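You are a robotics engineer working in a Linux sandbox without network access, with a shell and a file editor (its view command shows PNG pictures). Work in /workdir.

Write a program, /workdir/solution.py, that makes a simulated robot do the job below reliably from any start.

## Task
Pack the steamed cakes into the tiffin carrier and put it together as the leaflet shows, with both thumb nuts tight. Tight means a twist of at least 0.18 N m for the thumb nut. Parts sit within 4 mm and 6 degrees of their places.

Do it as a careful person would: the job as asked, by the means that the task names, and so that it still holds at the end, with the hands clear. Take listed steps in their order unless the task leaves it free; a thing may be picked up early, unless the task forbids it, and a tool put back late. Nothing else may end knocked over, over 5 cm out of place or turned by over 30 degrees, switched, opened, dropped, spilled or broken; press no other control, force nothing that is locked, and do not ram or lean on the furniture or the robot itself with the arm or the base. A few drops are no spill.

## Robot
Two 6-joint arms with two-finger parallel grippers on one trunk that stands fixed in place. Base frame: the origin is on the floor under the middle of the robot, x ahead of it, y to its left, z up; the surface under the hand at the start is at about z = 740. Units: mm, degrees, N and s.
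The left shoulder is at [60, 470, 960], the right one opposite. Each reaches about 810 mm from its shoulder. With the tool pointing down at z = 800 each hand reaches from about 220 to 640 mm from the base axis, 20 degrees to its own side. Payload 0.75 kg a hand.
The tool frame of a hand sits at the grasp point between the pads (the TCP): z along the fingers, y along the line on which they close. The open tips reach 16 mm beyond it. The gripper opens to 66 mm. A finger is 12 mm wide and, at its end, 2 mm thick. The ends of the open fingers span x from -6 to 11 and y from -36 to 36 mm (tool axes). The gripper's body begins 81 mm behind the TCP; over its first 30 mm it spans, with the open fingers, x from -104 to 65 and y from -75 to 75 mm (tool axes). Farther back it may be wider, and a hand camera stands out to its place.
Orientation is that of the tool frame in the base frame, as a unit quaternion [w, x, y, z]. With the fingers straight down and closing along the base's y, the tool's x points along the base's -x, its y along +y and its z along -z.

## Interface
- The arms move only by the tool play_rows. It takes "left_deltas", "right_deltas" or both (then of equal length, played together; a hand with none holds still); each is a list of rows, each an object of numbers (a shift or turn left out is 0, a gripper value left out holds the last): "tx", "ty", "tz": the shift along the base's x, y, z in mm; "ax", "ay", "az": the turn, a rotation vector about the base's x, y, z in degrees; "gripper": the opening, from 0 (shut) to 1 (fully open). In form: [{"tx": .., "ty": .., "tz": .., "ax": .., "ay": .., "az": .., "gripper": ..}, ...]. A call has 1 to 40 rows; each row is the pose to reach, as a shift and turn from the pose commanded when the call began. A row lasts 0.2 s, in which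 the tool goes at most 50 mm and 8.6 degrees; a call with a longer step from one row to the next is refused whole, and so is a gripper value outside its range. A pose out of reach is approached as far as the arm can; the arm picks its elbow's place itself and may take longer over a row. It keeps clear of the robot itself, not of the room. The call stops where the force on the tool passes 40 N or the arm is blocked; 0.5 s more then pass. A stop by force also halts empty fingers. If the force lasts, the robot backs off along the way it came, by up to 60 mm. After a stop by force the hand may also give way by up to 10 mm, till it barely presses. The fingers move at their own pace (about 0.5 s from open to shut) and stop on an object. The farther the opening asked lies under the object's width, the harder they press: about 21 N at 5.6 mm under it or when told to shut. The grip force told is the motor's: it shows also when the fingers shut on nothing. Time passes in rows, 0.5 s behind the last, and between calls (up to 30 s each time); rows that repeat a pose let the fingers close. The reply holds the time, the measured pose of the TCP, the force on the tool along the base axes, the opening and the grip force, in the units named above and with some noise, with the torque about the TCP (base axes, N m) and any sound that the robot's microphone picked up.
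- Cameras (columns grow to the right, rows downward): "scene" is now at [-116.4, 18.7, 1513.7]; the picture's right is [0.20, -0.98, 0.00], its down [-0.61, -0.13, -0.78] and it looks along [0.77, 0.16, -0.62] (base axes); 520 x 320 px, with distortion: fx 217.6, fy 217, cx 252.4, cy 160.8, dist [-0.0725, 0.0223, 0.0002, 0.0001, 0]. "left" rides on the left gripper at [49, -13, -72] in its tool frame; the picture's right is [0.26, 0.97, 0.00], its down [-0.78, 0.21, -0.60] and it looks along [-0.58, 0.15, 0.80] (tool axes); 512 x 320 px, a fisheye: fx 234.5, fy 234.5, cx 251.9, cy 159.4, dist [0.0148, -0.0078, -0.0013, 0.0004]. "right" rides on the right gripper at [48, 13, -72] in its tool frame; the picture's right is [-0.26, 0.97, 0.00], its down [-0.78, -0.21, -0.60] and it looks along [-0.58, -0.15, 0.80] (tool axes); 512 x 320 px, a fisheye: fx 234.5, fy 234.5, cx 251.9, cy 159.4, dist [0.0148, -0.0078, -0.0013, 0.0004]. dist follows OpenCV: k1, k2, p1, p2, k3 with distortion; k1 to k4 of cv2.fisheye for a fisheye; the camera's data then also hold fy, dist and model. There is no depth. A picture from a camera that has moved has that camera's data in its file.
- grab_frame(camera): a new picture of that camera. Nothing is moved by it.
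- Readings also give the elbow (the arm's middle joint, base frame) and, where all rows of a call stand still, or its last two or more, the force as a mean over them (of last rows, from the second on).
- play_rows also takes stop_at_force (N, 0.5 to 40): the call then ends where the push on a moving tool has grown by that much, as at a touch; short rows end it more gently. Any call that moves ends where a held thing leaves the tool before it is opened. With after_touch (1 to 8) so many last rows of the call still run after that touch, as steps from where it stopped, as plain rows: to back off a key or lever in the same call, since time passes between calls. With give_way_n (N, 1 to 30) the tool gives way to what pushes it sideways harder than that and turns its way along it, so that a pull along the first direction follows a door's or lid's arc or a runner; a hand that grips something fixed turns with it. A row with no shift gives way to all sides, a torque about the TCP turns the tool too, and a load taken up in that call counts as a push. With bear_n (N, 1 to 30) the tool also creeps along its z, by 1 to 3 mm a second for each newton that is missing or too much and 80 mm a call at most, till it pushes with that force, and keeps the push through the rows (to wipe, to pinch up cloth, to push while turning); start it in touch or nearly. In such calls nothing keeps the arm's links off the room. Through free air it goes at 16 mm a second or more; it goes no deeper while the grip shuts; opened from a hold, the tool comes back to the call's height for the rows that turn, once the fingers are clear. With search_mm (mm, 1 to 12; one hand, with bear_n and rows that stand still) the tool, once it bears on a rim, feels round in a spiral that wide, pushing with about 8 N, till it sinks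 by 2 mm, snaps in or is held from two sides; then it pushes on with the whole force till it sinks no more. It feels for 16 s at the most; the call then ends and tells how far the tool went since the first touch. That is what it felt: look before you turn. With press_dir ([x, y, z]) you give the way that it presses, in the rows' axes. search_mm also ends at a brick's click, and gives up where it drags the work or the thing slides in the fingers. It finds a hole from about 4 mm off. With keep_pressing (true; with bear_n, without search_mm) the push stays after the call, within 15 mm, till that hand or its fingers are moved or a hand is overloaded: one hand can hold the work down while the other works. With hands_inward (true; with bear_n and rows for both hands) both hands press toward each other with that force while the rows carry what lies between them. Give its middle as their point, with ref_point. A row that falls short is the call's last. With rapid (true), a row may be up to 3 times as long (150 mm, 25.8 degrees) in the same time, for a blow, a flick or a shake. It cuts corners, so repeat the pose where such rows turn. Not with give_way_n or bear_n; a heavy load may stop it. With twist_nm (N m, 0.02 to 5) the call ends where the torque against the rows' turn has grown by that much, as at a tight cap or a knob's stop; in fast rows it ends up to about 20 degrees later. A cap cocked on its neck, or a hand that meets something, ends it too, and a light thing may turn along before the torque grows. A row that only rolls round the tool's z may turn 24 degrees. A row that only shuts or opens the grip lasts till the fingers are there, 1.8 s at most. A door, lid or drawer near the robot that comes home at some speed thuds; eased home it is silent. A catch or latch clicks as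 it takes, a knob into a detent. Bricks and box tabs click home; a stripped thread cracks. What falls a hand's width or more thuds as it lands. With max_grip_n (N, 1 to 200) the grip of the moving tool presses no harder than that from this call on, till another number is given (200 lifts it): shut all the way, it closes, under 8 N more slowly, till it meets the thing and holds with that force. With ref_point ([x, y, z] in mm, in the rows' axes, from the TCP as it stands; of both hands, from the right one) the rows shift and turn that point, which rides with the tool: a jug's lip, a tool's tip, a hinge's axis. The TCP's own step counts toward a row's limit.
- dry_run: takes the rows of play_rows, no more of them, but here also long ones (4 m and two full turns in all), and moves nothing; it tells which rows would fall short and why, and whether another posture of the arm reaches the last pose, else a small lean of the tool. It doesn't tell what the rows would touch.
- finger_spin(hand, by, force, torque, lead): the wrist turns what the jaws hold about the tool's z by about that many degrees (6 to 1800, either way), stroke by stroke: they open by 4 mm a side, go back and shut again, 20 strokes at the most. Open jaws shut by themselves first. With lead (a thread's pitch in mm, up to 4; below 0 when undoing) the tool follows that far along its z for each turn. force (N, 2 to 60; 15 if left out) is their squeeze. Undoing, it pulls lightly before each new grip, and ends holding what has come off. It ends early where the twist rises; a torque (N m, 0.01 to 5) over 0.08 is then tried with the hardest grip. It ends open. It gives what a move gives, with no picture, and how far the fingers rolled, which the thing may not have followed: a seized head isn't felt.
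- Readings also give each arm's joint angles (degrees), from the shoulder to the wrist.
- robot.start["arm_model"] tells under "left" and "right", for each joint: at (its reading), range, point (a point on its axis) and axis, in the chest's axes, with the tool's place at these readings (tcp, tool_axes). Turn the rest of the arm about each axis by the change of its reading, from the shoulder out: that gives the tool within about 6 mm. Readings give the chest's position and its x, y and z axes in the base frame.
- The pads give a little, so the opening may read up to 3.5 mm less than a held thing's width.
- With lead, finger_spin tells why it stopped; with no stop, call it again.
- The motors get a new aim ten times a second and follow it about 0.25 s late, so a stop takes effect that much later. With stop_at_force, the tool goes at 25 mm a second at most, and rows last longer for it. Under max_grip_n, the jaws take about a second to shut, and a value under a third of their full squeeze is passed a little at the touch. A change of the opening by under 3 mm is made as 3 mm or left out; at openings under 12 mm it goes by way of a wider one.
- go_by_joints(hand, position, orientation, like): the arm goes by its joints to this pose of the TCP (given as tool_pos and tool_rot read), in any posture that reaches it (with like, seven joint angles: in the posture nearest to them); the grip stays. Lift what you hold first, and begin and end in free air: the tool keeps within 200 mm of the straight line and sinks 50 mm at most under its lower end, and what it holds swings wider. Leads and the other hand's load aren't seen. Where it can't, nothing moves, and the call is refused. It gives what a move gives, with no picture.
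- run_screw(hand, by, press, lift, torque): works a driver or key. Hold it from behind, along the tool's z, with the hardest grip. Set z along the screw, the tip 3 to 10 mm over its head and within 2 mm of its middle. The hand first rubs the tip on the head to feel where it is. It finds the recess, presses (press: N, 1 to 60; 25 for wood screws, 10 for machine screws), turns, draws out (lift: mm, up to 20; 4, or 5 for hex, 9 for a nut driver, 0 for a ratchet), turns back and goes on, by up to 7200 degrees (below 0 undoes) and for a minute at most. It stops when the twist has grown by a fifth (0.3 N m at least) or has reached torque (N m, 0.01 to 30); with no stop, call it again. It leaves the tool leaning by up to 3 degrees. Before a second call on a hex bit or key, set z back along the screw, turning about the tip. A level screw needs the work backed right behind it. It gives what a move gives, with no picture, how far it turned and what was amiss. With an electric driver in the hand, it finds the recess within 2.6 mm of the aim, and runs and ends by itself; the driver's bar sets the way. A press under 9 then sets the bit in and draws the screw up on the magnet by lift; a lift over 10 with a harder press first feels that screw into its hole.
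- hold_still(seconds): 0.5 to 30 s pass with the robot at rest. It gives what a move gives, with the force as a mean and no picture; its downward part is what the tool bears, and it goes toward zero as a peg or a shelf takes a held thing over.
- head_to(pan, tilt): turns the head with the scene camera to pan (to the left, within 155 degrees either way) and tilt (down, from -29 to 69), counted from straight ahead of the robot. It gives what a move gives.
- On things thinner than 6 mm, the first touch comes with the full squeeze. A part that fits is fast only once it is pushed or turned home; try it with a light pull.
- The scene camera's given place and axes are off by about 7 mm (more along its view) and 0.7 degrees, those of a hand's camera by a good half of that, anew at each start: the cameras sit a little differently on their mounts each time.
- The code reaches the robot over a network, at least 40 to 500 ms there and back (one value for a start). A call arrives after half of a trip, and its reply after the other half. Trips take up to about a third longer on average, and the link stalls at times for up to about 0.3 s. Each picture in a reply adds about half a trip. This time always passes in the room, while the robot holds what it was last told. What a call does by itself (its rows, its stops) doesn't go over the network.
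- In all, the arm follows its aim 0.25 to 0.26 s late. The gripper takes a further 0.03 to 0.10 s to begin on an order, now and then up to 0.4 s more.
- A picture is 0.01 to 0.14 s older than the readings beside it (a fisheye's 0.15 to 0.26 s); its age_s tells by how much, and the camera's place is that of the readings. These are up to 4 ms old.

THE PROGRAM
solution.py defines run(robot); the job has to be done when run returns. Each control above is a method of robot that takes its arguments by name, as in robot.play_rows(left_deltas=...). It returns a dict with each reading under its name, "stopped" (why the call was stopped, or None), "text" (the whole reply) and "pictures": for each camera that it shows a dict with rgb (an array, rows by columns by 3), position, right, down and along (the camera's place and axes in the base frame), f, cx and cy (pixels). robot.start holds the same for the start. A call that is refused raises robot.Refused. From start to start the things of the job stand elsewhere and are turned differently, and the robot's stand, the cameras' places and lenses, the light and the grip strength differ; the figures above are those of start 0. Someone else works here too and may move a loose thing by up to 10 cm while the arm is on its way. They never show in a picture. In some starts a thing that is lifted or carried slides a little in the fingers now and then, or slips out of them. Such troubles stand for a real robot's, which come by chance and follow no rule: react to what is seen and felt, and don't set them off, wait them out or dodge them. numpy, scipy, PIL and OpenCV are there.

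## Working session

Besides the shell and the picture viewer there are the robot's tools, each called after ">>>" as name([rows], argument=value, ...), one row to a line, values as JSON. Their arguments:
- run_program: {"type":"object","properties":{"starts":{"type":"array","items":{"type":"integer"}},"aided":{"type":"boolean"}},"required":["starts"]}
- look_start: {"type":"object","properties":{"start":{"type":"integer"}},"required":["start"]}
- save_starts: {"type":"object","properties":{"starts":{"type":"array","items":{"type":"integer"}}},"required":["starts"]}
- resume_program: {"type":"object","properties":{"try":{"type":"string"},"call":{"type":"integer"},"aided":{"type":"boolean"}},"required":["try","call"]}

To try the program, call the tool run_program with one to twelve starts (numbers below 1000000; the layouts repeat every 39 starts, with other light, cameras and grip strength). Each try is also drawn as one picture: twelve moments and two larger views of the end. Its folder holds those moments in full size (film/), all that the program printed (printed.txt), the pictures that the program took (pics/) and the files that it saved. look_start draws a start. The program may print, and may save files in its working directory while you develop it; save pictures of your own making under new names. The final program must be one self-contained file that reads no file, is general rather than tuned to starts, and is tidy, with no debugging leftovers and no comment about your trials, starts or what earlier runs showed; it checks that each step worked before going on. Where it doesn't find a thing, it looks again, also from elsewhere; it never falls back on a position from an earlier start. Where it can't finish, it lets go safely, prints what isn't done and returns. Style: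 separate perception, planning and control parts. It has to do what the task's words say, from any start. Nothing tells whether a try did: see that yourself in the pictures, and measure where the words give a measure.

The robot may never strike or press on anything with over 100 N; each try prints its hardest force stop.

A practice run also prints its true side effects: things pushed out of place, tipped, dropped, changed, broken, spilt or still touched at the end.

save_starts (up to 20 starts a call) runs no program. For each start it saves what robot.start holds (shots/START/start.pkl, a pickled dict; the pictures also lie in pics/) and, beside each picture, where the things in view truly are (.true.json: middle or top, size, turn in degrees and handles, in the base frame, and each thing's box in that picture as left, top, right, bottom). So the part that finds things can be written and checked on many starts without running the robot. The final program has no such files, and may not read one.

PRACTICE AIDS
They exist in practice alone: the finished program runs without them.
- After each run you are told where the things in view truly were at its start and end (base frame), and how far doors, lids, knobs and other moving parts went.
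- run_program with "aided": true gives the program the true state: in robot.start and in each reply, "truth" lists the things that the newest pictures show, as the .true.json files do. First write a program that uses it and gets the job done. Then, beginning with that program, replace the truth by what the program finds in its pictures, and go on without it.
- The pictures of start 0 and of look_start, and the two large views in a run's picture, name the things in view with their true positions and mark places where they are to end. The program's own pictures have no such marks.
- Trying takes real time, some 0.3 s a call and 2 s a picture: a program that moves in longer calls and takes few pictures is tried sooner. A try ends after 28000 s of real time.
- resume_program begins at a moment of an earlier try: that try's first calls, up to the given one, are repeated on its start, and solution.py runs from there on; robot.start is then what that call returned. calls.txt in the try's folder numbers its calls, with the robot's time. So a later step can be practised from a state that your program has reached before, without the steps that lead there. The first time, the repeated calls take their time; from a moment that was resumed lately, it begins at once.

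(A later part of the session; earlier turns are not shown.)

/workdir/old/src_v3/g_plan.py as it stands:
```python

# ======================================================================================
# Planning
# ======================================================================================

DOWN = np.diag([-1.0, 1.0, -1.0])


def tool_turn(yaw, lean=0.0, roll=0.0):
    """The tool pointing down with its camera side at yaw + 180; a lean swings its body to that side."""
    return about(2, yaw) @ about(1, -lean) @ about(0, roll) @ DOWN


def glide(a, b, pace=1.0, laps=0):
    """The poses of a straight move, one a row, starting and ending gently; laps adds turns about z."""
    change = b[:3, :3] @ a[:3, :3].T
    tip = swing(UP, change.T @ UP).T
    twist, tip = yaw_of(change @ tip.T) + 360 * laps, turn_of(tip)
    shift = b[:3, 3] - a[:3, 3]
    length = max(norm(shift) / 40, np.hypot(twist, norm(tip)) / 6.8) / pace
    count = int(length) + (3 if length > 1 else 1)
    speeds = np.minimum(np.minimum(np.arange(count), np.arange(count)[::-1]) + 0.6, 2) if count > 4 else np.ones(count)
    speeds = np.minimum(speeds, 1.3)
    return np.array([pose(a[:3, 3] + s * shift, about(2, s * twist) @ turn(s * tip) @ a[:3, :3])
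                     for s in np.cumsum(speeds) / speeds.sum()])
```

```bash
cd /workdir; cat src/i_skills.py
```

```text
class Hands:
    """The skills: looking for things, taking them, setting them down, and turning the nuts."""

    def __init__(self, rig, scene, planner):
        self.rig, self.scene, self.planner, self.belief = rig, scene, planner, rig.belief

    def go(self, arm, target, gap=None):
        """Takes a clear way to a pose, after the other arm has made room."""
        other = self.rig.other(arm)
        if abs(other.pose[1, 3] - target[1, 3]) < 330 or abs(other.pose[1, 3]) < 330 and other.pose[2, 3] < 970:
            self.rest(other)
        self.travel(arm, target, gap)

    def travel(self, arm, target, gap=None):
        if arm.held is not None and self.scene.on_rods(arm.held):
            self.withdraw(arm, BOARD_Z + ROD_TOP + 12 - arm.held.place[2])
        way = clear_way(self.scene, arm, target, max(gap or 0, arm.gap))
        if way is None:
            raise Trouble(f"there is no clear way for the {arm.name} arm")
        arm.follow(way, gap)

    def rest(self, arm):
        if arm.miss(self.planner.rest_pose(arm)) > 40:
            self.travel(arm, self.planner.rest_pose(arm))

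    def view(self, point, *focus, height=985, arms=None, whim=0.0):
        """Looks at a point from above; tells whether the things in focus showed."""
        arm, at = self.planner.viewpoint(point, height, arms, whim)
        if arm is None:
            return False
        self.go(arm, at)
        return self.scene.look(arm, *focus)

    def survey(self):
        """Looks the board over with both hands."""
        for arm, places in zip(self.rig.arms, ((-70, -310), (130, 340))):
            for x in places:
                self.view(apply(self.scene.board.pose, (x, 0, 0)), height=1000, arms=[arm])

    def search(self, thing):
        """Looks from more and more places until the thing is found, first where it last was."""
        grid = itertools.product((-450, -300, -150, 0, 150, 300, 450), (-110, 100), [0])
        points, last = apply(self.scene.board.pose, list(grid)), thing.place
        if last.any():
            below = np.r_[last[:2], BOARD_Z]
            points = [last if last[2] < BOARD_Z + ROD_TOP else below, below, *sorted(points, key=lambda point: norm(point - last))]
        for whim, arms in ((1, [arm for arm in self.rig.arms if arm.held is None]), (5, self.rig.arms)):
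            for point in points:
                if not thing.found:
                    self.view(point, whim=whim, arms=arms)
        if not thing.found:
            raise Lost(f"a {thing.kind} is nowhere to be seen")

    def take(self, arm, thing, grasp, opening):
        """Grips a thing with the tool at that pose in its frame; tells False if it was not as planned for."""
        grip, planned = GRIPS[thing.family], steady_pose(thing) @ grasp
        self.go(arm, planned @ BACK_OFF, opening)
        self.belief.loosen(thing, thing.spread(1.5, yaw=1) if thing.parent is None else thing.spread(0.3))
        if not self.scene.inspect(arm, thing):
            self.scene.forget(thing)
            raise Trouble(f"the {thing.kind} is not where it was")
        target = steady_pose(thing) @ grasp
        change = step_between(planned, target)
        if norm(change[:3]) > 14 or norm(change[3:]) > 9:
            return False
        arm.follow(np.concatenate([glide(arm.pose, target @ pose((0, 0, -30)), 0.5),
                                   glide(target @ pose((0, 0, -30)), target, 0.4)]))
        arm.settle(target, 1.8)
        arm.grip(0, grip.force)
        if not grip.least < arm.gap < grip.most:
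            arm.grip(opening)
            arm.move(arm.pose @ BACK_OFF, 0.5)
            raise Trouble(f"the fingers missed the {thing.kind}")
        thing.askew = thing.family == "nut" and tilt_of(thing.pose) > 5
        if thing.small:
            thing.local = pose(thing.local[:3, 3], thing.local @ inverse(thing.pose) @ target @ inverse(self.unspun(grasp)))
        else:
            slant = np.degrees(np.arctan(grasp[2, 1] / grasp[2, 2]))
            thing.local = thing.local @ grasp @ pose(rotation=about(0, slant)) @ inverse(grasp)
        self.belief.attach(thing, arm.hand)
        self.belief.loosen(thing, thing.spread(1.2, 1.2, 2, 2))
        arm.held = thing
        return True

    @staticmethod
    def unspun(grasp):
        """The same grasp of a round thing, in a frame whose y runs along the closing of the fingers."""
        return pose(rotation=about(2, 90 - bearing(grasp[:3, 1]))) @ grasp

    def pick(self, transfer, thing):
        arm = transfer.arm
        if self.take(arm, thing, transfer.grasp, transfer.opening):
            arm.move(raised(arm.pose, LIFT), 0.5)
            self.check_hold(arm)

    def check_hold(self, arm, *others):
        """Makes sure by feel and by eye that the thing is still in the fingers, and finds how it sits there."""
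        thing = arm.held
        if arm.gap < GRIPS[thing.family].least:
            raise Trouble(f"the {thing.kind} slipped out")
        self.belief.loosen(thing, thing.spread(0.2, 0.2, 0.3, 0.3))
        self.scene.look(arm, *others, thing)
        for other in others:
            if self.scene.belied(other):
                self.scene.forget(other)
                raise Trouble(f"the {other.kind} is not where it was")

    def aim(self, arm, goal, height):
        """The tool pose that puts the held thing that high over a goal."""
        return raised(goal, height) @ inverse(arm.held.local)

    def release(self, arm, parent=None):
        thing, at = arm.held, arm.pose
        self.belief.attach(thing, parent)
        arm.held = None
        arm.grip(GRIPS[thing.family].release)
        arm.settle(at, 3.5, tries=1)

    def withdraw(self, arm, height):
        arm.move(raised(arm.pose, height), 0.5)

    def set_down(self, transfer, thing):
        """Parks the held thing on the board."""
        arm, goal = transfer.arm, transfer.goal
        self.go(arm, self.aim(arm, goal, LIFT))
        self.check_hold(arm)
        if not np.isfinite(strain(arm, self.aim(arm, goal, 0))) or arm.miss(self.aim(arm, goal, LIFT)) > 25:
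            return
        arm.move(self.aim(arm, goal, 5), 0.4)
        arm.move(self.aim(arm, goal, 0.5), 0.15, free=False)
        self.release(arm)
        lying = tilt_of(goal) > 45
        at = thing.pose if lying else flat_pose(*thing.place[:2], BOARD_Z, yaw_of(thing.pose))
        self.belief.put(thing, at, thing.spread(4, 2, 10) if lying else thing.spread(3, yaw=2))
        if not lying:
            thing.rests.append(pose(thing.place) if thing.small else at)
        self.withdraw(arm, 45)
        if not self.scene.inspect(arm, thing):
            self.scene.forget(thing)

    def fit(self, transfer, thing):
        """Brings the held thing to its seat and lets go."""
        arm, seat = transfer.arm, transfer.seat
        local = inverse(seat.parent.pose) @ transfer.goal
        entry, hover = entry_height(thing, seat), hover_height(thing, seat)

        def aim(height):
            return self.aim(arm, seat.parent.pose @ local, height)

        def look_at(height):
            self.check_hold(arm, self.scene.frame)
            return arm.miss(aim(height)) < 20 and np.isfinite(strain(arm, aim(height)))

        self.go(arm, aim(hover))
        if not look_at(hover):
            return
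        if thing.family == "cake":
            arm.move(aim(entry + 6), 0.5)
            if not look_at(entry + 6):
                return
            arm.move(aim(12), 0.4)
            look_at(12)
            arm.settle(aim(12), 1.5)
            arm.move(aim(1), 0.15, free=False)
        else:
            arm.follow(np.concatenate([glide(arm.pose, aim(hover - 5), 0.5), glide(aim(hover - 5), aim(entry + 7), 0.4)]))
            self.thread(arm, aim, entry, look_at)
        self.release(arm, seat.parent)
        if thing.family == "nut":
            self.belief.put(thing, raised(local, entry - 6), thing.spread(0.2, 2), seat.parent)
        else:
            self.belief.put(thing, local, thing.spread(2, 1.5, 4) if thing.small else thing.spread(1.2, 2.5, 2, 0.7), seat.parent)
        self.withdraw(arm, 40)

    def thread(self, arm, aim, entry, look_at):
        """Lowers the held thing down the rods. It may catch on their tips and at the ends of their threads."""
        thing, height, catches = arm.held, entry + 7, 0
        holes = [(side * SPAN * (not thing.small), 0, 0) for side in SIDES]
        stages = [entry - 5.5] if thing.small else [entry - 9, max(entry - (ROD_TOP - THREAD_END) - 9, -1), -1]
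        allowed, afresh = 3 if thing.small else 4.5, True

        def lag():
            """How far the higher hole is over its goal; a catch may have swung a large part in the fingers."""
            self.belief.loosen(thing, carry_matrix(thing.local[:3, 3])[:, 3:] * [0.7, 2, 0.5] * (not thing.small))
            look_at(goal)
            return (apply(thing.pose, holes) - apply(aim(goal) @ thing.local, holes))[:, 2].max()

        while stages:
            goal, wobble = stages[0], np.r_[self.planner.rng.normal(0, 0.25 * np.clip(catches - 1, 0, 4), 2), 0]
            if afresh:
                if not look_at(height):
                    raise Trouble(f"the {thing.kind} shifted in the fingers")
                arm.settle(shifted(aim(height - 2), wobble), 0.9)
            arm.move(shifted(aim(goal), wobble), 0.12 if height - goal < 30 else 0.25, free=False)
            behind = lag()
            if behind > allowed and not thing.small:
                self.jiggle(arm, aim(goal), 2.5 + 0.5 * catches)
                behind = lag()
            afresh = behind > allowed
            catches += afresh
            if catches > (8 if thing.small else 3):
                thing.askew = True
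                raise Trouble(f"the {thing.kind} does not go down the rods")
            height = goal + afresh * (behind + 8)
            if afresh:
                self.withdraw(arm, aim(height)[2, 3] - arm.pose[2, 3])
            else:
                stages = [stage for stage in stages if stage < goal]

    def jiggle(self, arm, at, size):
        """Moves the tool to and fro about a pose, across the carrier and along it, so that a caught part slips in."""
        wave = size * np.array([0, 0.5, 1, 1, 0.5, 0, -0.5, -1, -1, -0.5, 0])
        along, across = self.scene.frame.pose[:3, :2].T
        arm.follow(shifted(at, np.vstack([np.outer(wave, across), np.outer(wave, along)])), free=False)

    def haul(self, pan, site):
        """Slides the frame to a site by the pan that sits on it."""
        arm, frame = self.rig.left, self.scene.frame
        grasp = self.planner.haul_grasp(pan, site)
        if grasp is None:
            raise Trouble("the frame is out of reach")
        local = pan.local
        if not self.take(arm, pan, grasp, GRIPS["pan"].opening):
            return
        try:
            for _ in range(6):
                step = step_between(frame.pose, site)
                length = max(norm(step[:3]) / 80, norm(step[3:]) / 20)
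                if length < 0.1:
                    break
                self.slide(arm, local, moved(frame.pose, step / max(length, 1)))
            arm.move(self.aim(arm, frame.pose @ local, 0), 0.15, free=False)
        finally:
            self.release(arm, frame)
            self.belief.put(pan, local, pan.spread(1.2, 1, 1.5, 0.7), frame)
            self.withdraw(arm, 40)
        self.scene.look(arm, frame, pan)

    def slide(self, arm, local, goal):
        """One stretch of a haul, with the pan held just over its place on the frame."""
        frame = self.scene.frame
        way = raised(glide(frame.pose, goal, 0.3), 2.5) @ local @ inverse(arm.held.local)
        self.belief.attach(frame, arm.hand)
        try:
            arm.follow(way, free=False)
        finally:
            self.belief.put(frame, flat_pose(*frame.place[:2], BOARD_Z, yaw_of(frame.pose)), frame.spread(3, yaw=3))
        self.check_hold(arm, frame)

    def recover(self):
        """After a trouble: notes what has left the fingers, and opens those again."""
        for arm in self.rig.arms:
            thing = arm.held
            if thing is not None:
                arm.grip(0, GRIPS[thing.family].force)
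                if arm.gap < GRIPS[thing.family].least:
                    arm.held = None
                    self.scene.forget(thing)
                    arm.grip(GRIPS[thing.family].release)

    def leave(self, arm):
        """Sets down whatever the hand still holds, and takes it out of the way."""
        for _ in range(3):
            with contextlib.suppress(*self.rig.troubles):
                self.recover()
                transfer = arm.held and self.planner.transfer(arm.held)
                if transfer:
                    self.set_down(transfer, arm.held)
                if arm.held is None:
                    self.rest(arm)
                    return


class Nutting:
    """Turning a thumb nut that sits on its rod. The hand stays in one place, so that the carrier does too."""

    SNUG, TIGHT = 0.12, 0.18    # N m
    SQUEEZE = 28

    def __init__(self, hands, nut, seat):
        self.hands, self.scene, self.belief, self.arm = hands, hands.scene, hands.belief, hands.rig.left
        self.nut, self.seat, self.grip = nut, seat, GRIPS["nut"]

    def __enter__(self):
        self.hands.go(self.arm, raised(self.hands.planner.stroke_middle(self.nut, self.seat), 35), self.grip.opening)
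        self.watch()
        if self.scene.belied(self.nut):
            self.scene.forget(self.nut)
            raise Trouble("the nut is not on its rod")
        self.arm.move(self.middle, 0.4)
        self.centre(1.0)
        self.arm.grip(self.grip.release)
        return self

    def __exit__(self, *trouble):
        self.arm.settle(self.middle, 5, tries=1)
        self.hands.withdraw(self.arm, 45)

    @property
    def middle(self):
        return self.hands.planner.stroke_middle(self.nut, self.seat, self.arm.pose)

    @property
    def height(self):
        return self.nut.local[2, 3] - self.seat.local[2, 3]

    def watch(self, turned=0.0):
        """Finds the carrier and the nut again; the carrier may have turned along by so much."""
        frame, nut = self.scene.frame, self.nut
        self.belief.loosen(self.arm.hand, [0.5, 0.5, 0, 0, 0, 1])
        self.belief.loosen(frame, frame.spread(1.5, yaw=1))
        self.belief.loosen(frame, carry_matrix(frame.place - nut.place)[:, 5:] * turned / 5)
        self.belief.put(nut, raised(self.seat.local, np.clip(self.height, 0, 10)), nut.spread(0.7, 1.2), frame)
        self.scene.look(self.arm, frame, nut)
        if self.scene.belied(frame):
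            raise Trouble("the carrier is not where it was")

    def centre(self, within, turned=0.0):
        self.watch(turned)
        if norm(step_between(self.arm.pose, self.middle)[:3] * [1, 1, 0.7]) > within:
            self.arm.settle(self.middle, 1.2)

    def stroke(self, angle, step, twist):
        """Turns back, grips the nut, turns it and lets go.

        Tells how far the hand turned, whether the twist stopped it, and whether it was pushed aside.
        """
        arm = self.arm
        arm.roll((arm.joints_for(self.middle)[5] - arm.aim[5]) * arm.chain.sign[5] - angle / 2)
        arm.grip(0, self.SQUEEZE)
        gripped, start = self.grip.least < arm.gap < self.grip.most, arm.pose
        stopped = arm.roll(angle, step, twist_nm=twist) if gripped else None
        arm.grip(self.grip.release)
        if not gripped:
            raise Trouble("the fingers missed the nut")
        change = step_between(start, arm.pose)
        return norm(change[3:]), "torque" in (stopped or ""), norm(change[:2]) > 3.5

    def run_down(self):
        """Quick strokes until the nut bears on the handle; tells whether it did so from the start."""
        for count in range(1, 61):
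            turned, stopped, aside = self.stroke(STROKE, 23, self.SNUG)
            stopped = stopped and turned < STROKE - 12
            if stopped or aside or count % 5 == 0:
                self.centre(3)
                if self.height < (4.5 if stopped else 2 if aside else -np.inf):
                    return count == 1
        raise Trouble("the nut does not run down")

    def tighten(self):
        """Slow strokes until the twist has stopped two; where the fingers slip before that, less is asked."""
        margin = 0.12
        for _ in range(5):
            stops = 0
            for _ in range(7):
                turned, stopped, _ = self.stroke(50, 2.5, self.TIGHT + margin)
                self.centre(2.5, turned)
                stops += stopped
                if stops == 2:
                    return
            if self.run_down():
                margin /= 1.6
        raise Trouble("the nut does not get tight")


# ======================================================================================
# The job
# ======================================================================================

def is_seated(thing, seat):
    """Whether a cake stands in its ring, a nut is on its rod, or both holes of a larger part are down on the rods."""
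    local = inverse(seat.parent.pose @ seat.local) @ thing.pose
    if thing.small:
        return norm(local[:3, 3] * [1, 1, thing.family == "cake" or 0.25]) < 3.5 and tilt_of(local) < 5.5
    offsets = np.abs(apply(local, [(side * SPAN, 0, 0) for side in SIDES])) - (SPAN, 0, 0)
    return (np.abs(offsets) < (6, 6, 3.5)).all() and tilt_of(local) < 5.5


class Job:
    """The steps of the leaflet, each checked before the next."""

    def __init__(self, robot):
        self.rig = Rig(robot)
        self.scene = Scene(self.rig)
        self.planner = Planner(self.scene)
        self.hands = Hands(self.rig, self.scene, self.planner)
        self.fitted = []

    def steps(self):
        """What is to be done, in words and as a function."""
        frame, scene = self.scene.frame, self.scene
        yield "find the things", self.find_things
        for pan, cake in zip(PANS, CAKES):
            yield f"put the {pan} on the frame", functools.partial(self.install, pan, Seat(frame, pose(LEVELS[pan] * UP)))
            tray = next(thing for thing in scene.stock if thing.kind == pan)
            if pan == PANS[0]:
                yield "bring the frame within reach", functools.partial(self.bring_near, tray)
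            for side in SIDES:
                seat = Seat(tray, pose((side * SEAT, 0, PLATE)))
                yield f"put a {cake} in the {pan}", functools.partial(self.install, cake, seat)
        for kind in ("cover", "handle"):
            yield f"put the {kind} on", functools.partial(self.install, kind, Seat(frame, pose(LEVELS[kind] * UP)))
        seats = [Seat(frame, pose((side * SPAN, 0, LEVELS["nut"]))) for side in SIDES]
        for seat in seats:
            yield "screw a thumb nut on", functools.partial(self.install, "nut", seat)
        yield "tighten the thumb nuts", functools.partial(self.tighten, seats)

    def find_things(self):
        start = self.rig.robot.start
        picture = start["pictures"]["scene"]
        for pan in (10, 30, -10, 0):
            if self.scene.find_board(picture):
                break
            self.rig.call("head_to", pan=pan, tilt=45)
            picture = self.rig.picture("scene")
        else:
            raise Trouble("the work board is nowhere to be seen")
        for arm in self.rig.arms:
            self.scene.find_mount(arm, start["pictures"][arm.name])
        for arm in self.rig.arms:
            self.scene.look(arm, picture=start["pictures"][arm.name])
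        self.hands.survey()
        self.find_missing()
        frame = self.scene.frame
        if not self.hands.view(frame.place, frame, arms=[self.rig.left]):
            self.scene.forget(frame)

    def find_missing(self):
        for thing in self.scene.missing:
            self.hands.search(thing)

    def persist(self, attempt, tries):
        """Repeats an attempt until it tells that the step is done."""
        last = "too many tries"
        for _ in range(tries):
            try:
                self.find_missing()
                if attempt():
                    return
            except self.rig.troubles as trouble:
                if str(trouble) != last:
                    print(f"Trying again: {trouble}.")
                last = str(trouble)
                self.hands.recover()
        raise Trouble(last)

    def advance(self, thing, seat=None, keep_out=np.zeros((0, 2))):
        """Picks the thing up, or puts it down if it is in hand."""
        try:
            transfer = self.planner.transfer(thing, seat, keep_out)
            if transfer is None:
                self.hands.view(thing.place, thing, whim=5)
                raise Trouble(f"no hand can move the {thing.kind}")
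            if transfer.arm.held is None:
                self.hands.pick(transfer, thing)
            elif transfer.seat is None:
                self.hands.set_down(transfer, thing)
            else:
                self.hands.fit(transfer, thing)
        except Trouble:
            thing.failures += 1
            raise

    def install(self, kind, seat):
        """Gets a thing of that kind into a seat: the one in hand, or else the one nearest to the fitting arm."""
        def attempt():
            thing = min((thing for thing in self.scene.stock if thing.kind == kind and thing not in self.fitted),
                        key=lambda thing: (thing.parent is None, norm(thing.place - apply(seat.parent.pose, seat.local[:3, 3])) > 40,
                                           norm(thing.place - self.rig.left.chain.shoulder)))
            if thing.parent is None and is_seated(thing, seat):
                self.rig.belief.attach(thing, seat.parent)
            elif thing.parent is not seat.parent:
                self.advance(thing, seat)
                return False
            elif kind != "nut":
                self.check_seat(thing, seat)
            if kind == "nut":
                with Nutting(self.hands, thing, seat) as nutting:
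                    nutting.run_down()
            self.fitted.append(thing)
            return True

        self.persist(attempt, 30)

    def check_seat(self, thing, seat):
        frame, arm = self.scene.frame, self.rig.left
        self.scene.look(arm, frame, thing)
        if not self.scene.shows(thing):
            self.hands.view(thing.place, frame, thing, arms=[arm])
        shown = self.scene.shows(thing)
        if shown and is_seated(thing, seat):
            return
        if shown and not thing.small:
            self.rig.belief.attach(thing, None)
        else:
            self.scene.forget(thing)
        raise Trouble(f"the {thing.kind} does not sit right")

    def tighten(self, seats):
        """Tightens the nuts by turns, since each changes the load on the other."""
        def attempt(nut, seat):
            with Nutting(self.hands, nut, seat) as nutting:
                nutting.tighten()
            return True

        for k in (1, 0, 1):
            self.persist(functools.partial(attempt, self.fitted[k - 2], seats[k]), 4)

    def bring_near(self, pan):
        """Slides the frame to where the wrist can turn upright over both rods, clearing the way first."""
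        fixed = []

        def attempt():
            held = [arm.held for arm in self.rig.arms if arm.held]
            if not held:
                self.site, self.blockers, self.ground = self.planner.site(fixed)
            if norm(step_between(self.scene.frame.pose, self.site)) < 1:
                return True
            for thing in held or self.blockers:
                if not held and self.planner.transfer(thing, keep_out=self.ground) is None:
                    fixed.append(thing)
                else:
                    self.advance(thing, keep_out=self.ground)
                return False
            self.hands.haul(pan, self.site)
            fixed.clear()
            return False

        self.persist(attempt, 24)

    def finish(self):
        for arm in self.rig.arms:
            self.hands.leave(arm)


def run(robot):
    job = Job(robot)
    steps = list(job.steps())
    for index, (words, step) in enumerate(steps):
        try:
            step()
        except (Lost, *job.rig.troubles) as trouble:
            print(f"Stopped: {trouble}. Not done: " + "; ".join(words for words, _ in steps[index:]) + ".")
            break
    else:
        print("The carrier is packed and put together, and both thumb nuts are tight.")
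    job.finish()
```

```bash
cd /workdir; cat src/g_plan.py
```

```text
# ======================================================================================
# Planning: grasps, free space, ways, and where to put things down
# ======================================================================================

DOWN = np.diag([-1.0, 1.0, -1.0])
BACK_OFF = pose((0, 0, -45))        # from a grasp to where the hand takes its last look
LIFT = 30.0
NUT_GRASP_HEIGHT = 22.5
STROKE = 90.0                       # the open fingers would meet the handle in a longer one
MOST_LEAN = 56.0

Grip = namedtuple("Grip", "opening release least most force")
GRIPS = {"pan": Grip(30, 20, 1, 9, 200), "cover": Grip(46, 34, 15, 24, 200), "handle": Grip(42, 30, 11, 20, 200),
         "nut": Grip(46, 33, 21, 28, 200), "cake": Grip(60, 48, 29, 44, 4)}
Seat = namedtuple("Seat", "parent local")
Transfer = namedtuple("Transfer", "cost arm grasp opening goal seat")


def tool_turn(yaw, lean=0.0):
    """The tool pointing down with its camera side at yaw + 180; a lean swings its body to that side."""
    return about(2, yaw) @ about(1, -np.asarray(lean)) @ DOWN


def spun(count):
    """That many poses, turned evenly about z."""
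    return pose(rotation=about(2, np.arange(count) * 360 / count))


def grasp_table(family):
    """Tool poses in a thing's own frame, and what each costs when the thing is to be fitted with it.

    Parts with lugs are best held so that the camera sees the holes.
    """
    def at(height, yaw, lean, depth=8, side=3):
        return pose(height * UP, tool_turn(yaw, lean)) @ pose((-side, 0, -depth))

    if family == "pan":
        table = [(pose(PAN_WALL * heading(s * angle) + 42 * UP, tool_turn(s * (angle + 90), lean)),
                  ((angle - 38) / 20) ** 2 + ((lean + 33) / 11) ** 2 + 16 * (s < 0) if angle < 80 and -50 < lean < 0 else np.inf)
                 for s in SIDES for angle in (38, 55, 72, 90, 115, 142) for lean in (-54, -42, -30, -15, 0, 25)]
    elif family == "cover":
        table = [(at(15.5, yaw, lean), ((yaw - 90) / 35) ** 2 + ((lean + 15) / 25) ** 2)
                 for yaw in range(0, 180, 15) for lean in (-36, -24, -12, 0, 15, 30)]
    elif family == "handle":
        table = [(at(51, 0, lean), ((lean + 30) / 15) ** 2) for lean in (-42, -32, -22, -10, 0, 15, 30)]
    elif family == "nut":
        table = [(at(9.5, 0, lean, 12, 2 * (lean != 0)), np.inf if lean else 0) for lean in range(-135, 136, 9)]
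    else:
        table = [(at(23, 0, lean), ((lean + 8) / 30) ** 2 if abs(lean) < 45 else np.inf) for lean in range(-132, 133, 11)]
    return tuple(np.array(column) for column in zip(*table))


GRASPS = {family: grasp_table(family) for family in GRIPS}


def steady_pose(thing):
    """The thing's pose; for a round one, without the turn about its own axis that no picture shows."""
    return pose(thing.place, swing(UP, thing.pose[:3, 2])) if thing.small else thing.pose


def entry_height(thing, seat):
    """How far over its seat a thing meets the tips of the rods, or a cake the rim of its pan."""
    if thing.family == "cake":
        return PAN_HEIGHT - PLATE
    return ROD_TOP - seat.local[2, 3] - (PAN_HEIGHT - PLATE) * (thing.family == "pan")


def hover_height(thing, seat):
    """How far over its seat a thing is clear of the carrier."""
    return entry_height(thing, seat) + (PAN_HEIGHT + 10 if thing.family == "pan" else 18)


@functools.lru_cache(maxsize=None)
def hand_points(name, gap):
    """Points on a hand in its tool frame, and how much room each needs besides."""
    fingers = gripper_solids(gap)
    near, far = skin_of(fingers, 4), skin_of(fingers, 9)
    side = -13 if name == "left" else 13
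    body = skin_of([box((-25, 25), (-75, 75), (-111, -81), "robot"), box((-104, -25), (-25, 25), (-150, -100), "robot"),
                    box((25, 65), (side - 20, side + 20), (-111, -60), "robot")], 11)
    points = np.vstack([near[near[:, 2] > -14], far[far[:, 2] <= -14]])
    return np.vstack([points, body]), np.r_[np.zeros(len(points)), np.full(len(body), 4.0)]


@functools.lru_cache(maxsize=None)
def coarse_skin(kind):
    return skin_of(SOLIDS[kind], 7)


class Space:
    """The free space over the table, leaving out one thing and what rides on it."""

    ENOUGH, LIMB = 24.0, 42.0

    def __init__(self, scene, ignored=None):
        self.to_board = inverse(scene.board.pose)
        others = [thing for thing in scene.things[2:] if not thing.rides_on(ignored)]
        self.points = np.vstack([apply(thing.pose, SKINS[thing.kind]) for thing in others] + [np.zeros((1, 3))])
        self.tree = cKDTree(self.points, balanced_tree=False, compact_nodes=False)

    def distance(self, points, within, floor=True):
        """From each point to the nearest thing, the leaflet behind the board, or the floor under it."""
        x, y, z = np.moveaxis(apply(self.to_board, points), -1, 0)
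        result = np.minimum(self.tree.query(points, distance_upper_bound=within)[0], within)
        result = np.minimum(result, np.maximum.reduce([195 - y, np.abs(x) - 340, z - 260]))
        beside = np.maximum(np.abs(x) - BOARD_HALF[0], np.abs(y) - BOARD_HALF[1])
        return np.minimum(result, 1.6 * (z + np.clip(beside - 3, 0, BOARD_Z - TABLE_Z))) if floor else result

    def room(self, arm, poses, gap, load=None):
        """The least clearance of the arm, and of the thing it holds, at each of these tool poses."""
        points, needs = hand_points(arm.name, round(gap))
        if load is not None:
            extra = apply(load.local, coarse_skin(load.kind))
            points, needs = np.vstack([points, extra]), np.r_[needs, np.zeros(len(extra))]
        _, elbow, wrist, tcp = arm.chain.links(arm.chain.joints(poses))
        limb = np.concatenate([np.linspace(elbow, wrist, 9), np.linspace(wrist, (wrist + 1.5 * tcp) / 2.5, 6)[:4]])
        return np.minimum((self.distance(apply(poses, points), self.ENOUGH + 4) - needs).min(-1),
                          self.distance(limb, self.ENOUGH + self.LIMB).min(0) - self.LIMB).clip(None, self.ENOUGH)


def crowding(room):
    """What it costs to work with so little clearance."""
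    return 36 / room - 36 / Space.ENOUGH if room > 2 else 60 - 10 * room if room > -3 else np.inf


def strain(arm, poses):
    """What each tool pose costs for being near the ends of the joints' ranges; inf beyond them."""
    joints = arm.joints_for(poses)
    slack = arm.chain.slack(joints)
    lean = 180 - tilt_of(poses)
    cost = 3 * (np.maximum(1 - slack / 20, 0) ** 2).sum(-1) + (joints[..., 3] / 70) ** 2 + (lean / 40) ** 4 + np.maximum(lean - 46, 0) / 2
    return np.where((slack.min(-1) < 0) | (lean > MOST_LEAN), np.inf, cost)


def approach_strain(arm, poses):
    return np.maximum.reduce([strain(arm, p) for p in (poses, poses @ BACK_OFF, raised(poses, LIFT))])


def column_strain(arm, poses, height):
    return np.maximum(strain(arm, poses), strain(arm, raised(poses, height)))


def onward_costs(arm, thing, spots, seat):
    """What it would cost at least to fit the thing from each of these poses, if nothing stood in the way."""
    (grasps, costs), spins = GRASPS[thing.family], spun(12 if thing.small else 2)
    if seat is not None:
        costs = costs + column_strain(arm, seat.parent.pose @ seat.local @ spins @ grasps[:, None], hover_height(thing, seat)).min(1)
    usable = np.isfinite(costs)
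    return (approach_strain(arm, spots[:, None, None] @ (spins[:, None] @ grasps[usable])) + costs[usable]).min((1, 2), initial=np.inf)


def travel(arm, poses):
    """A small cost for the time that it takes to get to each pose."""
    return np.abs((arm.joints_for(poses) - arm.linkage.joints) * [2, 2, 2, 1, 1, 1]).max(-1) / 200


def cheapest(bounds, extra, patience=150):
    """The least sum of a bound and its extra cost, and its index; extras are worked out only as needed."""
    best = np.inf, None
    for count, flat in enumerate(np.argsort(bounds, axis=None)[:10 * patience]):
        index = np.unravel_index(flat, bounds.shape)
        if bounds[index] >= best[0] or count > patience and best[1] is not None:
            break
        cost = bounds[index] + extra(*index)
        if cost < best[0]:
            best = cost, index
    return best


def easing(length):
    """The shares of a move done after each row, for one that would take so many rows at full speed."""
    count = int(length) + (3 if length > 1 else 1)
    speeds = np.minimum(np.minimum(np.arange(count), np.arange(count)[::-1]) + 0.6, 1.3) if count > 4 else np.ones(count)
    return np.cumsum(speeds) / speeds.sum()


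def glide(a, b, pace=1.0):
    """The poses of a straight move, one a row."""
    step = step_between(a, b)
    return np.array([moved(a, share * step) for share in easing(max(norm(step[:3]) / 36, norm(step[3:]) / 6.5) / pace)])


def step_sizes(poses):
    """The shift and the turn from each pose to the next."""
    cosine = ((poses[1:, :3, :3] * poses[:-1, :3, :3]).sum((1, 2)) - 1) / 2
    return norm(np.diff(poses[:, :3, 3], axis=0), axis=1), np.degrees(np.arccos(np.clip(cosine, -1, 1)))


def detour(chain, ends, height, swerve):
    """Joint angles along a way between two poses: up to a height, over and down, swerving most at its middle."""
    def leg(end):
        rise = max(height - end[2, 3], 0)
        shares = np.linspace(0, 1, int(np.ceil((rise + norm(swerve)) / 15)) + 1)[:, None]
        return chain.joints(shifted(end, shares * rise * UP + 0.4 * shares ** 3 * swerve))

    up, down = map(leg, ends)
    middle = (up[-1] + down[-1]) / 2
    bump = wrap(chain.joints(shifted(chain.tool(middle), 0.6 * swerve)) - middle) if norm(swerve) else np.zeros(6)
    count = int(((np.abs(up[-1] - down[-1]) + 3 * np.abs(bump)) / [2, 2, 3, 5, 5, 8]).max()) + 2
    over = np.linspace(up[-1], down[-1], count) + np.outer(np.sin(np.linspace(0, np.pi, count)), bump)
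    joints = np.vstack([up[:-1], over, down[-2::-1]])
    return joints.clip(np.minimum(chain.LOW, joints[[0, -1]].min(0)), np.maximum(chain.HIGH, joints[[0, -1]].max(0)))


def clear_way(scene, arm, target, gap):
    """The poses, one a row, of the lowest way to the target that keeps clear of everything; None if there is none."""
    space, chain, ends = Space(scene, arm.held), arm.chain, np.array([arm.pose, target])
    heights = np.arange(np.clip(ends[:, 2, 3].min(), 1000 if scene.missing else 0, 1100), 1110, 30)
    swerves = np.array([(0, 0, 0), (-70, 0, 0), (-140, 0, 0), (-70, 0, 70), (-210, 0, 0), (-100, 100, 0), (-100, -100, 0)])
    best = -np.inf, None, None
    for swerve, height in itertools.product(swerves, heights):
        joints = detour(chain, ends, height, swerve)
        poses = chain.tool(joints)
        room, (shifts, turns) = space.room(arm, poses, gap, arm.held), step_sizes(poses)
        gone = np.r_[0, np.cumsum(shifts + turns)]
        wanted = np.minimum(np.minimum(room[0] + 0.08 * gone, room[-1] + 0.08 * (gone[-1] - gone)), 22) - 3
        spare = (room - wanted).min()
        if spare > best[0] + 0.5:
            speeds = np.clip(1.5 * np.minimum(room[1:], room[:-1]), 12, 36)
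            best = spare, joints, np.r_[0, np.cumsum(np.maximum(shifts / speeds, turns / 6.5) + 1e-6)]
        if spare >= 0 or best[0] > -5 and height == heights[-1]:
            break
    spare, joints, rows = best
    if spare < -12:
        return None
    return chain.tool(np.column_stack([np.interp(rows[-1] * easing(rows[-1]), rows, angles) for angles in joints.T]))


class Mover:
    """Weighs the ways in which one arm can take one thing, where it is or from another pose, and set it down."""

    def __init__(self, space, arm, thing, rng, origin=None):
        self.space, self.arm, self.thing, self.grip = space, arm, thing, GRIPS[thing.family]
        self.spins = spun(24 if thing.small else 2)
        self.holding = arm.held is thing and origin is None
        self.opening = self.grip.release + 4 if thing.place[2] > BOARD_Z + 10 and origin is None else self.grip.opening
        if self.holding:
            self.grasps = self.takes = inverse(thing.local)[None]
            self.fit_costs = self.take_costs = np.zeros(1)
            if thing.family in ("nut", "cake") and 180 - tilt_of(self.grasps[0]) > (4 if thing.family == "nut" else 52):
                self.fit_costs = np.full(1, np.inf)
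        else:
            self.grasps, self.fit_costs = GRASPS[thing.family]
            self.take_costs, self.takes = self.weigh_takes(steady_pose(thing) if origin is None else origin, rng)

    def weigh_takes(self, origin, rng):
        """For each grasp the cost of taking the thing, and the grasp as it is best turned.

        The handle and a pan may also be taken askew, since they swing into line as the fingers shut.
        A pan has to swing up, so the fingers point into it.
        """
        slants = {"handle": [0, -10, 10, -20, 20], "pan": [0, 12, 24]}.get(self.thing.family, [0])
        outward = np.where((self.grasps[:, :2, 1] * self.grasps[:, :2, 3]).sum(1) < 0, -1, 1)
        takes = self.spins[:, None] @ self.grasps[:, None, None] @ pose(rotation=about(0, np.outer(outward, slants)))[:, None]
        takes = takes.reshape(len(takes), -1, 4, 4)
        poses = origin @ takes
        slanting = (poses[..., 2, 1] / {"pan": 0.05, "handle": 0.13}.get(self.thing.family, 0.3)) ** 2
        bounds = approach_strain(self.arm, poses) + travel(self.arm, poses) + slanting
        bounds += rng.uniform(0, self.thing.failures, bounds.shape)

        def extra(at):
            return crowding(self.space.room(self.arm, np.array([at, at @ pose((0, 0, -22)), at @ BACK_OFF, raised(at, LIFT)]),
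                                            self.opening).min())

        found = [cheapest(row, lambda k: extra(options[k]), 8) for row, options in zip(bounds, poses)]
        return np.array([cost for cost, _ in found]), np.array([row[index or 0] for row, (_, index) in zip(takes, found)])

    def column_crowding(self, at, height):
        heights = np.linspace(0, height ** 0.5, 3 + int(height / 40)) ** 2
        return crowding(self.space.room(self.arm, raised(at, heights), self.grip.release).min())

    def seat_goals(self, seat):
        """The poses in which the thing sits right, and the tool's for each grasp and each of those."""
        goals = seat.parent.pose @ seat.local @ spun(36 if self.thing.small else 2)
        return goals, goals @ self.grasps[:, None]

    def fit(self, seat):
        """The best transfer straight to the seat."""
        goals, poses = self.seat_goals(seat)
        height = hover_height(self.thing, seat)
        bounds = (self.take_costs + self.fit_costs)[:, None] + column_strain(self.arm, poses, height)
        bounds += travel(self.arm, poses) * self.holding
        cost, index = cheapest(bounds, lambda g, k: self.column_crowding(poses[g, k], height), 300)
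        return Transfer(cost, self.arm, self.takes[index[0]], self.opening, goals[index[1]], seat) if index else None

    def resting_poses(self):
        """Poses on a flat floor to let the thing go in, with their costs: a tipped thing may be left to rock or lie."""
        tips = {0: 0.0}
        if self.thing.small and (tilt_of(self.thing.pose) > 38 or self.holding):
            lying = 80 if self.thing.family == "cake" else 90
            tips.update({s * tip: cost for s in SIDES for tip, cost in ((9, 1.5), (18, 5), (lying, 30))})
        poses = pose(rotation=about(1, np.array(list(tips))))
        points = apply(poses, SKINS[self.thing.kind])
        return shifted(poses, -points.mean(1) * [1, 1, 0] - points.min(1) * UP), np.array(list(tips.values()))

    def park(self, spots, spot_costs):
        """The best transfer to one of these upright poses on the board, and that pose's index."""
        rests, rest_costs = self.resting_poses()
        usable = np.flatnonzero(np.isfinite(self.take_costs))
        goals = (spots[:, None, None] @ (self.spins[::2 if self.thing.small else 1, None] @ rests)).reshape(-1, 4, 4)
        costs = (spot_costs[:, None, None] + np.zeros((len(goals) // len(spots) // len(rests), 1)) + rest_costs).ravel()
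        poses = goals @ self.grasps[usable, None]
        bounds = self.take_costs[usable, None] + costs + column_strain(self.arm, poses, 2 * LIFT)
        bounds += travel(self.arm, poses) * self.holding
        cost, index = cheapest(bounds, lambda g, k: self.column_crowding(poses[g, k], 2 * LIFT))
        if index is None:
            return None, None
        transfer = Transfer(cost, self.arm, self.takes[usable[index[0]]], self.opening, goals[index[1]], None)
        return transfer, index[1] * len(spots) // len(goals)


def free_spots(scene, space, thing, keep_out):
    """Upright poses on the board in which the thing would stand free, and a cost for near neighbours."""
    grid = np.array(list(itertools.product(np.arange(-410, 411, 10.0), np.arange(-150, 151, 10.0), [0])))
    places = apply(scene.board.pose, grid)
    taken = cKDTree(np.vstack([space.points[::3, :2], keep_out]))
    body = {"pan": 64, "cover": 64, "handle": 11, "cake": 22, "nut": 13}[thing.family]
    places = places[(taken.query(places[:, :2])[0] > body + 7) & (scene.inset(places) > min(body + 12, 50))]
    spots = pose(places[:, None], about(2, np.arange(0, 180, 180 if thing.small else 15))).reshape(-1, 4, 4)
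    room = taken.query(spots[:, :2, 3])[0] - body
    if not thing.small:
        ends = apply(spots, [(s * x, 0, 0) for s in SIDES for x in (26, 52, 78)])
        room = np.minimum(room, taken.query(ends[..., :2])[0].min(1) - 14)
        room = np.where(scene.inset(ends).min(1) > (5 if thing.family == "handle" else -30), room, 0)
    return spots[room > 7], 60 / room[room > 7]


def spot_marks(spots):
    """Points that lie the farther apart the more the upright poses differ."""
    return np.c_[spots[:, :2, 3], 25 * heading(2 * yaw_of(spots))]


class Planner:
    """Decides on the next transfer, on where the frame is to stand, and on where to look from."""

    def __init__(self, scene):
        self.scene, self.arms, self.fitter = scene, scene.rig.arms, scene.rig.left
        self.rng = np.random.default_rng(0)

    def transfer(self, thing, seat=None, keep_out=np.zeros((0, 2))):
        """The next transfer that gets a thing to its seat, by way of a spot on the board if need be.

        Without a seat, it gets the thing away from the keep_out points.
        """
        space = Space(self.scene, thing)
        holder = next((arm for arm in self.arms if arm.held is thing), None)
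        movers = [Mover(space, arm, thing, self.rng) for arm in self.arms if holder in (None, arm)]
        direct = movers[0].fit(seat) if seat and movers[0].arm is self.fitter else None
        if direct and holder and thing.askew:
            direct = direct._replace(cost=direct.cost + 100)
        if direct and direct.cost < (30 if holder else 14):
            return direct
        movers = [mover for mover in movers if np.isfinite(mover.take_costs).any()]
        spots, costs = free_spots(self.scene, space, thing, keep_out)
        costs = costs + norm(spots[:, :3, 3] - thing.place, axis=1) / 250 + 3
        for rest in thing.rests:
            costs += 8 * (norm(spot_marks(spots) - spot_marks(rest[None]), axis=1) < 25)
        for count in (30, 150) if len(spots) else ():
            options = [self.stopover(mover, spots[near], costs[near], seat)
                       for mover in movers for near in [self.shortlist(spots, costs, mover.arm, count)]]
            if any(options):
                return min(filter(None, options + [direct]), key=lambda option: option.cost)
        return direct

    def shortlist(self, spots, costs, arm, count):
        """The indices of some good spots, well apart, in reach of this arm and of the one that fits things."""
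        for user in (arm, self.fitter):
            reach = norm(spots[:, :2, 3] - user.chain.shoulder[:2], axis=1)
            costs = costs + (np.maximum(reach - 540, 0) / 50) ** 2 + (np.maximum(330 - reach, 0) / 50) ** 2
        marks, chosen = spot_marks(spots), []
        while len(chosen) < count and np.isfinite(costs).any():
            chosen.append(costs.argmin())
            costs = np.where(norm(marks - marks[chosen[-1]], axis=1) < 22, np.inf, costs)
        return chosen

    def stopover(self, mover, spots, costs, seat):
        """The best transfer to one of the spots, counting what it costs to go on from there."""
        detoured = 25 + np.abs(norm(spots[:, :2, 3] - self.fitter.chain.shoulder[:2], axis=1) - 450) / 10
        onward, checked = np.minimum(onward_costs(self.fitter, mover.thing, spots, seat), detoured), set()
        while True:
            option, k = mover.park(spots, costs + onward)
            if option is None or k in checked or len(checked) == 12:
                return option
            checked.add(k)
            fitter = Mover(mover.space, self.fitter, mover.thing, self.rng, spots[k])
            cost = getattr(fitter.fit(seat), "cost", np.inf) if seat else min(fitter.take_costs + fitter.fit_costs)
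            onward[k] = np.clip(cost - 5, onward[k], detoured[k])

    def site(self, fixed):
        """Where the frame should stand for the fitting arm to turn both nuts.

        Gives that pose, the things in the way there (none of the fixed ones), and the ground it passes over.
        """
        frame, shoulder = self.scene.frame, self.fitter.chain.shoulder
        steps = np.array(list(itertools.product(np.arange(-195, 61, 15), np.arange(-60, 391, 15), (0, -15, 15, -30, 30))))
        sites = pose(frame.place + steps * [1, 1, 0], about(2, yaw_of(frame.pose) + steps[:, 2]))
        reach = norm(apply(sites, [(s * SPAN, 0, 0) for s in SIDES])[..., :2] - shoulder[:2], axis=2)
        corners = apply(sites, list(itertools.product((-94, 94), (-67, 67), [0])))
        bounds = (np.maximum(reach.max(1) - 525, 0) / 10) ** 2 + (np.maximum(380 - reach.min(1), 0) / 20) ** 2
        bounds += (np.minimum(self.scene.inset(corners).min(1), 0) / 8) ** 2 + (np.minimum(sites[:, 1, 3] - 250, 0) / 40) ** 2
        bounds += 2 * steps.any(1) + norm(steps[:, :2], axis=1) / 120 + (steps[:, 2] / 15) ** 2
        loose = [thing for thing in self.scene.things[2:] if not thing.rides_on(frame)]
        trees = [cKDTree(apply(thing.pose, coarse_skin(thing.kind))[:, :2]) for thing in loose]
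        sole = np.array(list(itertools.product(np.linspace(-94, 94, 17), np.linspace(-67, 67, 13), [0])))

        def passage(k):
            ground = apply(glide(frame.pose, sites[k]), sole).reshape(-1, 3)
            fresh = ground[(np.abs(apply(inverse(frame.pose), ground)[:, :2]) > [97, 70]).any(1), :2]
            return ground[:, :2], [tree.query(fresh, distance_upper_bound=40)[0].min(initial=40) for tree in trees]

        def extra(k):
            return sum((np.inf if thing in fixed else 3 if thing.small else 5) if gap < 12 else 15 / gap - 15 / 40
                       for thing, gap in zip(loose, passage(k)[1]))

        _, index = cheapest(bounds, extra, 600)
        ground, gaps = passage(index)
        return sites[index], [thing for thing, gap in zip(loose, gaps) if gap < 12], ground

    def haul_grasp(self, pan, site):
        """The grasp of the pan on the frame with which the frame is best slid to the site, or None."""
        arm, space = self.fitter, Space(self.scene, pan)
        mover = Mover(space, arm, pan, self.rng)
        beside = Space(self.scene, self.scene.frame)
        poses = np.array([moved(self.scene.frame.pose, share * step_between(self.scene.frame.pose, site))
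                          for share in np.linspace(0, 1, 6)]) @ pan.local @ mover.takes[:, None]
        bounds = mover.take_costs + column_strain(arm, poses, 40).max(1) + mover.fit_costs.clip(0, 3)
        _, index = cheapest(bounds, lambda g: crowding(beside.room(arm, poses[g], GRIPS["pan"].release).min())
                            + mover.column_crowding(pan.pose @ mover.takes[g], 60))
        return None if index is None else mover.takes[index]

    def viewpoint(self, point, height, arms=None, whim=0.0):
        """An arm, and a pose at least that high from which its camera has the point in view."""
        space, best = Space(self.scene), (np.inf, None, None)
        turns = tool_turn(np.arange(0, 360, 20)[:, None, None], np.array([-25, -10, 5, 20])[:, None])
        sights = turns[..., :3, 2] * np.cos(np.radians([8, 22]))[:, None] - turns[..., :3, 0] * np.sin(np.radians([8, 22]))[:, None]
        for arm in arms or self.arms:
            mounts = turns @ arm.told_mount[:3, 3]
            distance = (height + mounts[..., 2] - point[2]) / -sights[..., 2]
            poses = pose(point - distance[..., None] * sights - mounts, turns)
            bounds = strain(arm, poses) + 2 * travel(arm, poses) + distance / 60 + self.rng.uniform(0, whim, distance.shape)
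            cost, index = cheapest(bounds, lambda *k: 3 * crowding(space.room(arm, poses[k][None], arm.gap)[0]), 30)
            if cost < best[0]:
                best = cost, arm, poses[index]
        return best[1:]

    def stroke_middle(self, nut, seat, near=None):
        """The tool's pose halfway through a stroke on a nut, with the fingers abreast of the handle.

        Of the two, it is the one nearer to a given pose, or else the one that shows the carrier if the wrist allows.
        """
        place = apply(seat.parent.pose, [*nut.local[:2, 3], seat.local[2, 3]])
        facing, averted = pose(place + NUT_GRASP_HEIGHT * UP, tool_turn(bearing(seat.parent.place - place) + np.array([0, 180])))
        if near is not None:
            return facing if near[:3, 0] @ facing[:3, 0] > 0 else averted
        return facing if abs(self.fitter.joints_for(facing)[5]) + STROKE / 2 < Chain.HIGH[5] - 10 else averted

    def rest_pose(self, arm):
        return pose(arm.chain.shoulder + [270, 0, 70], tool_turn(0))
```

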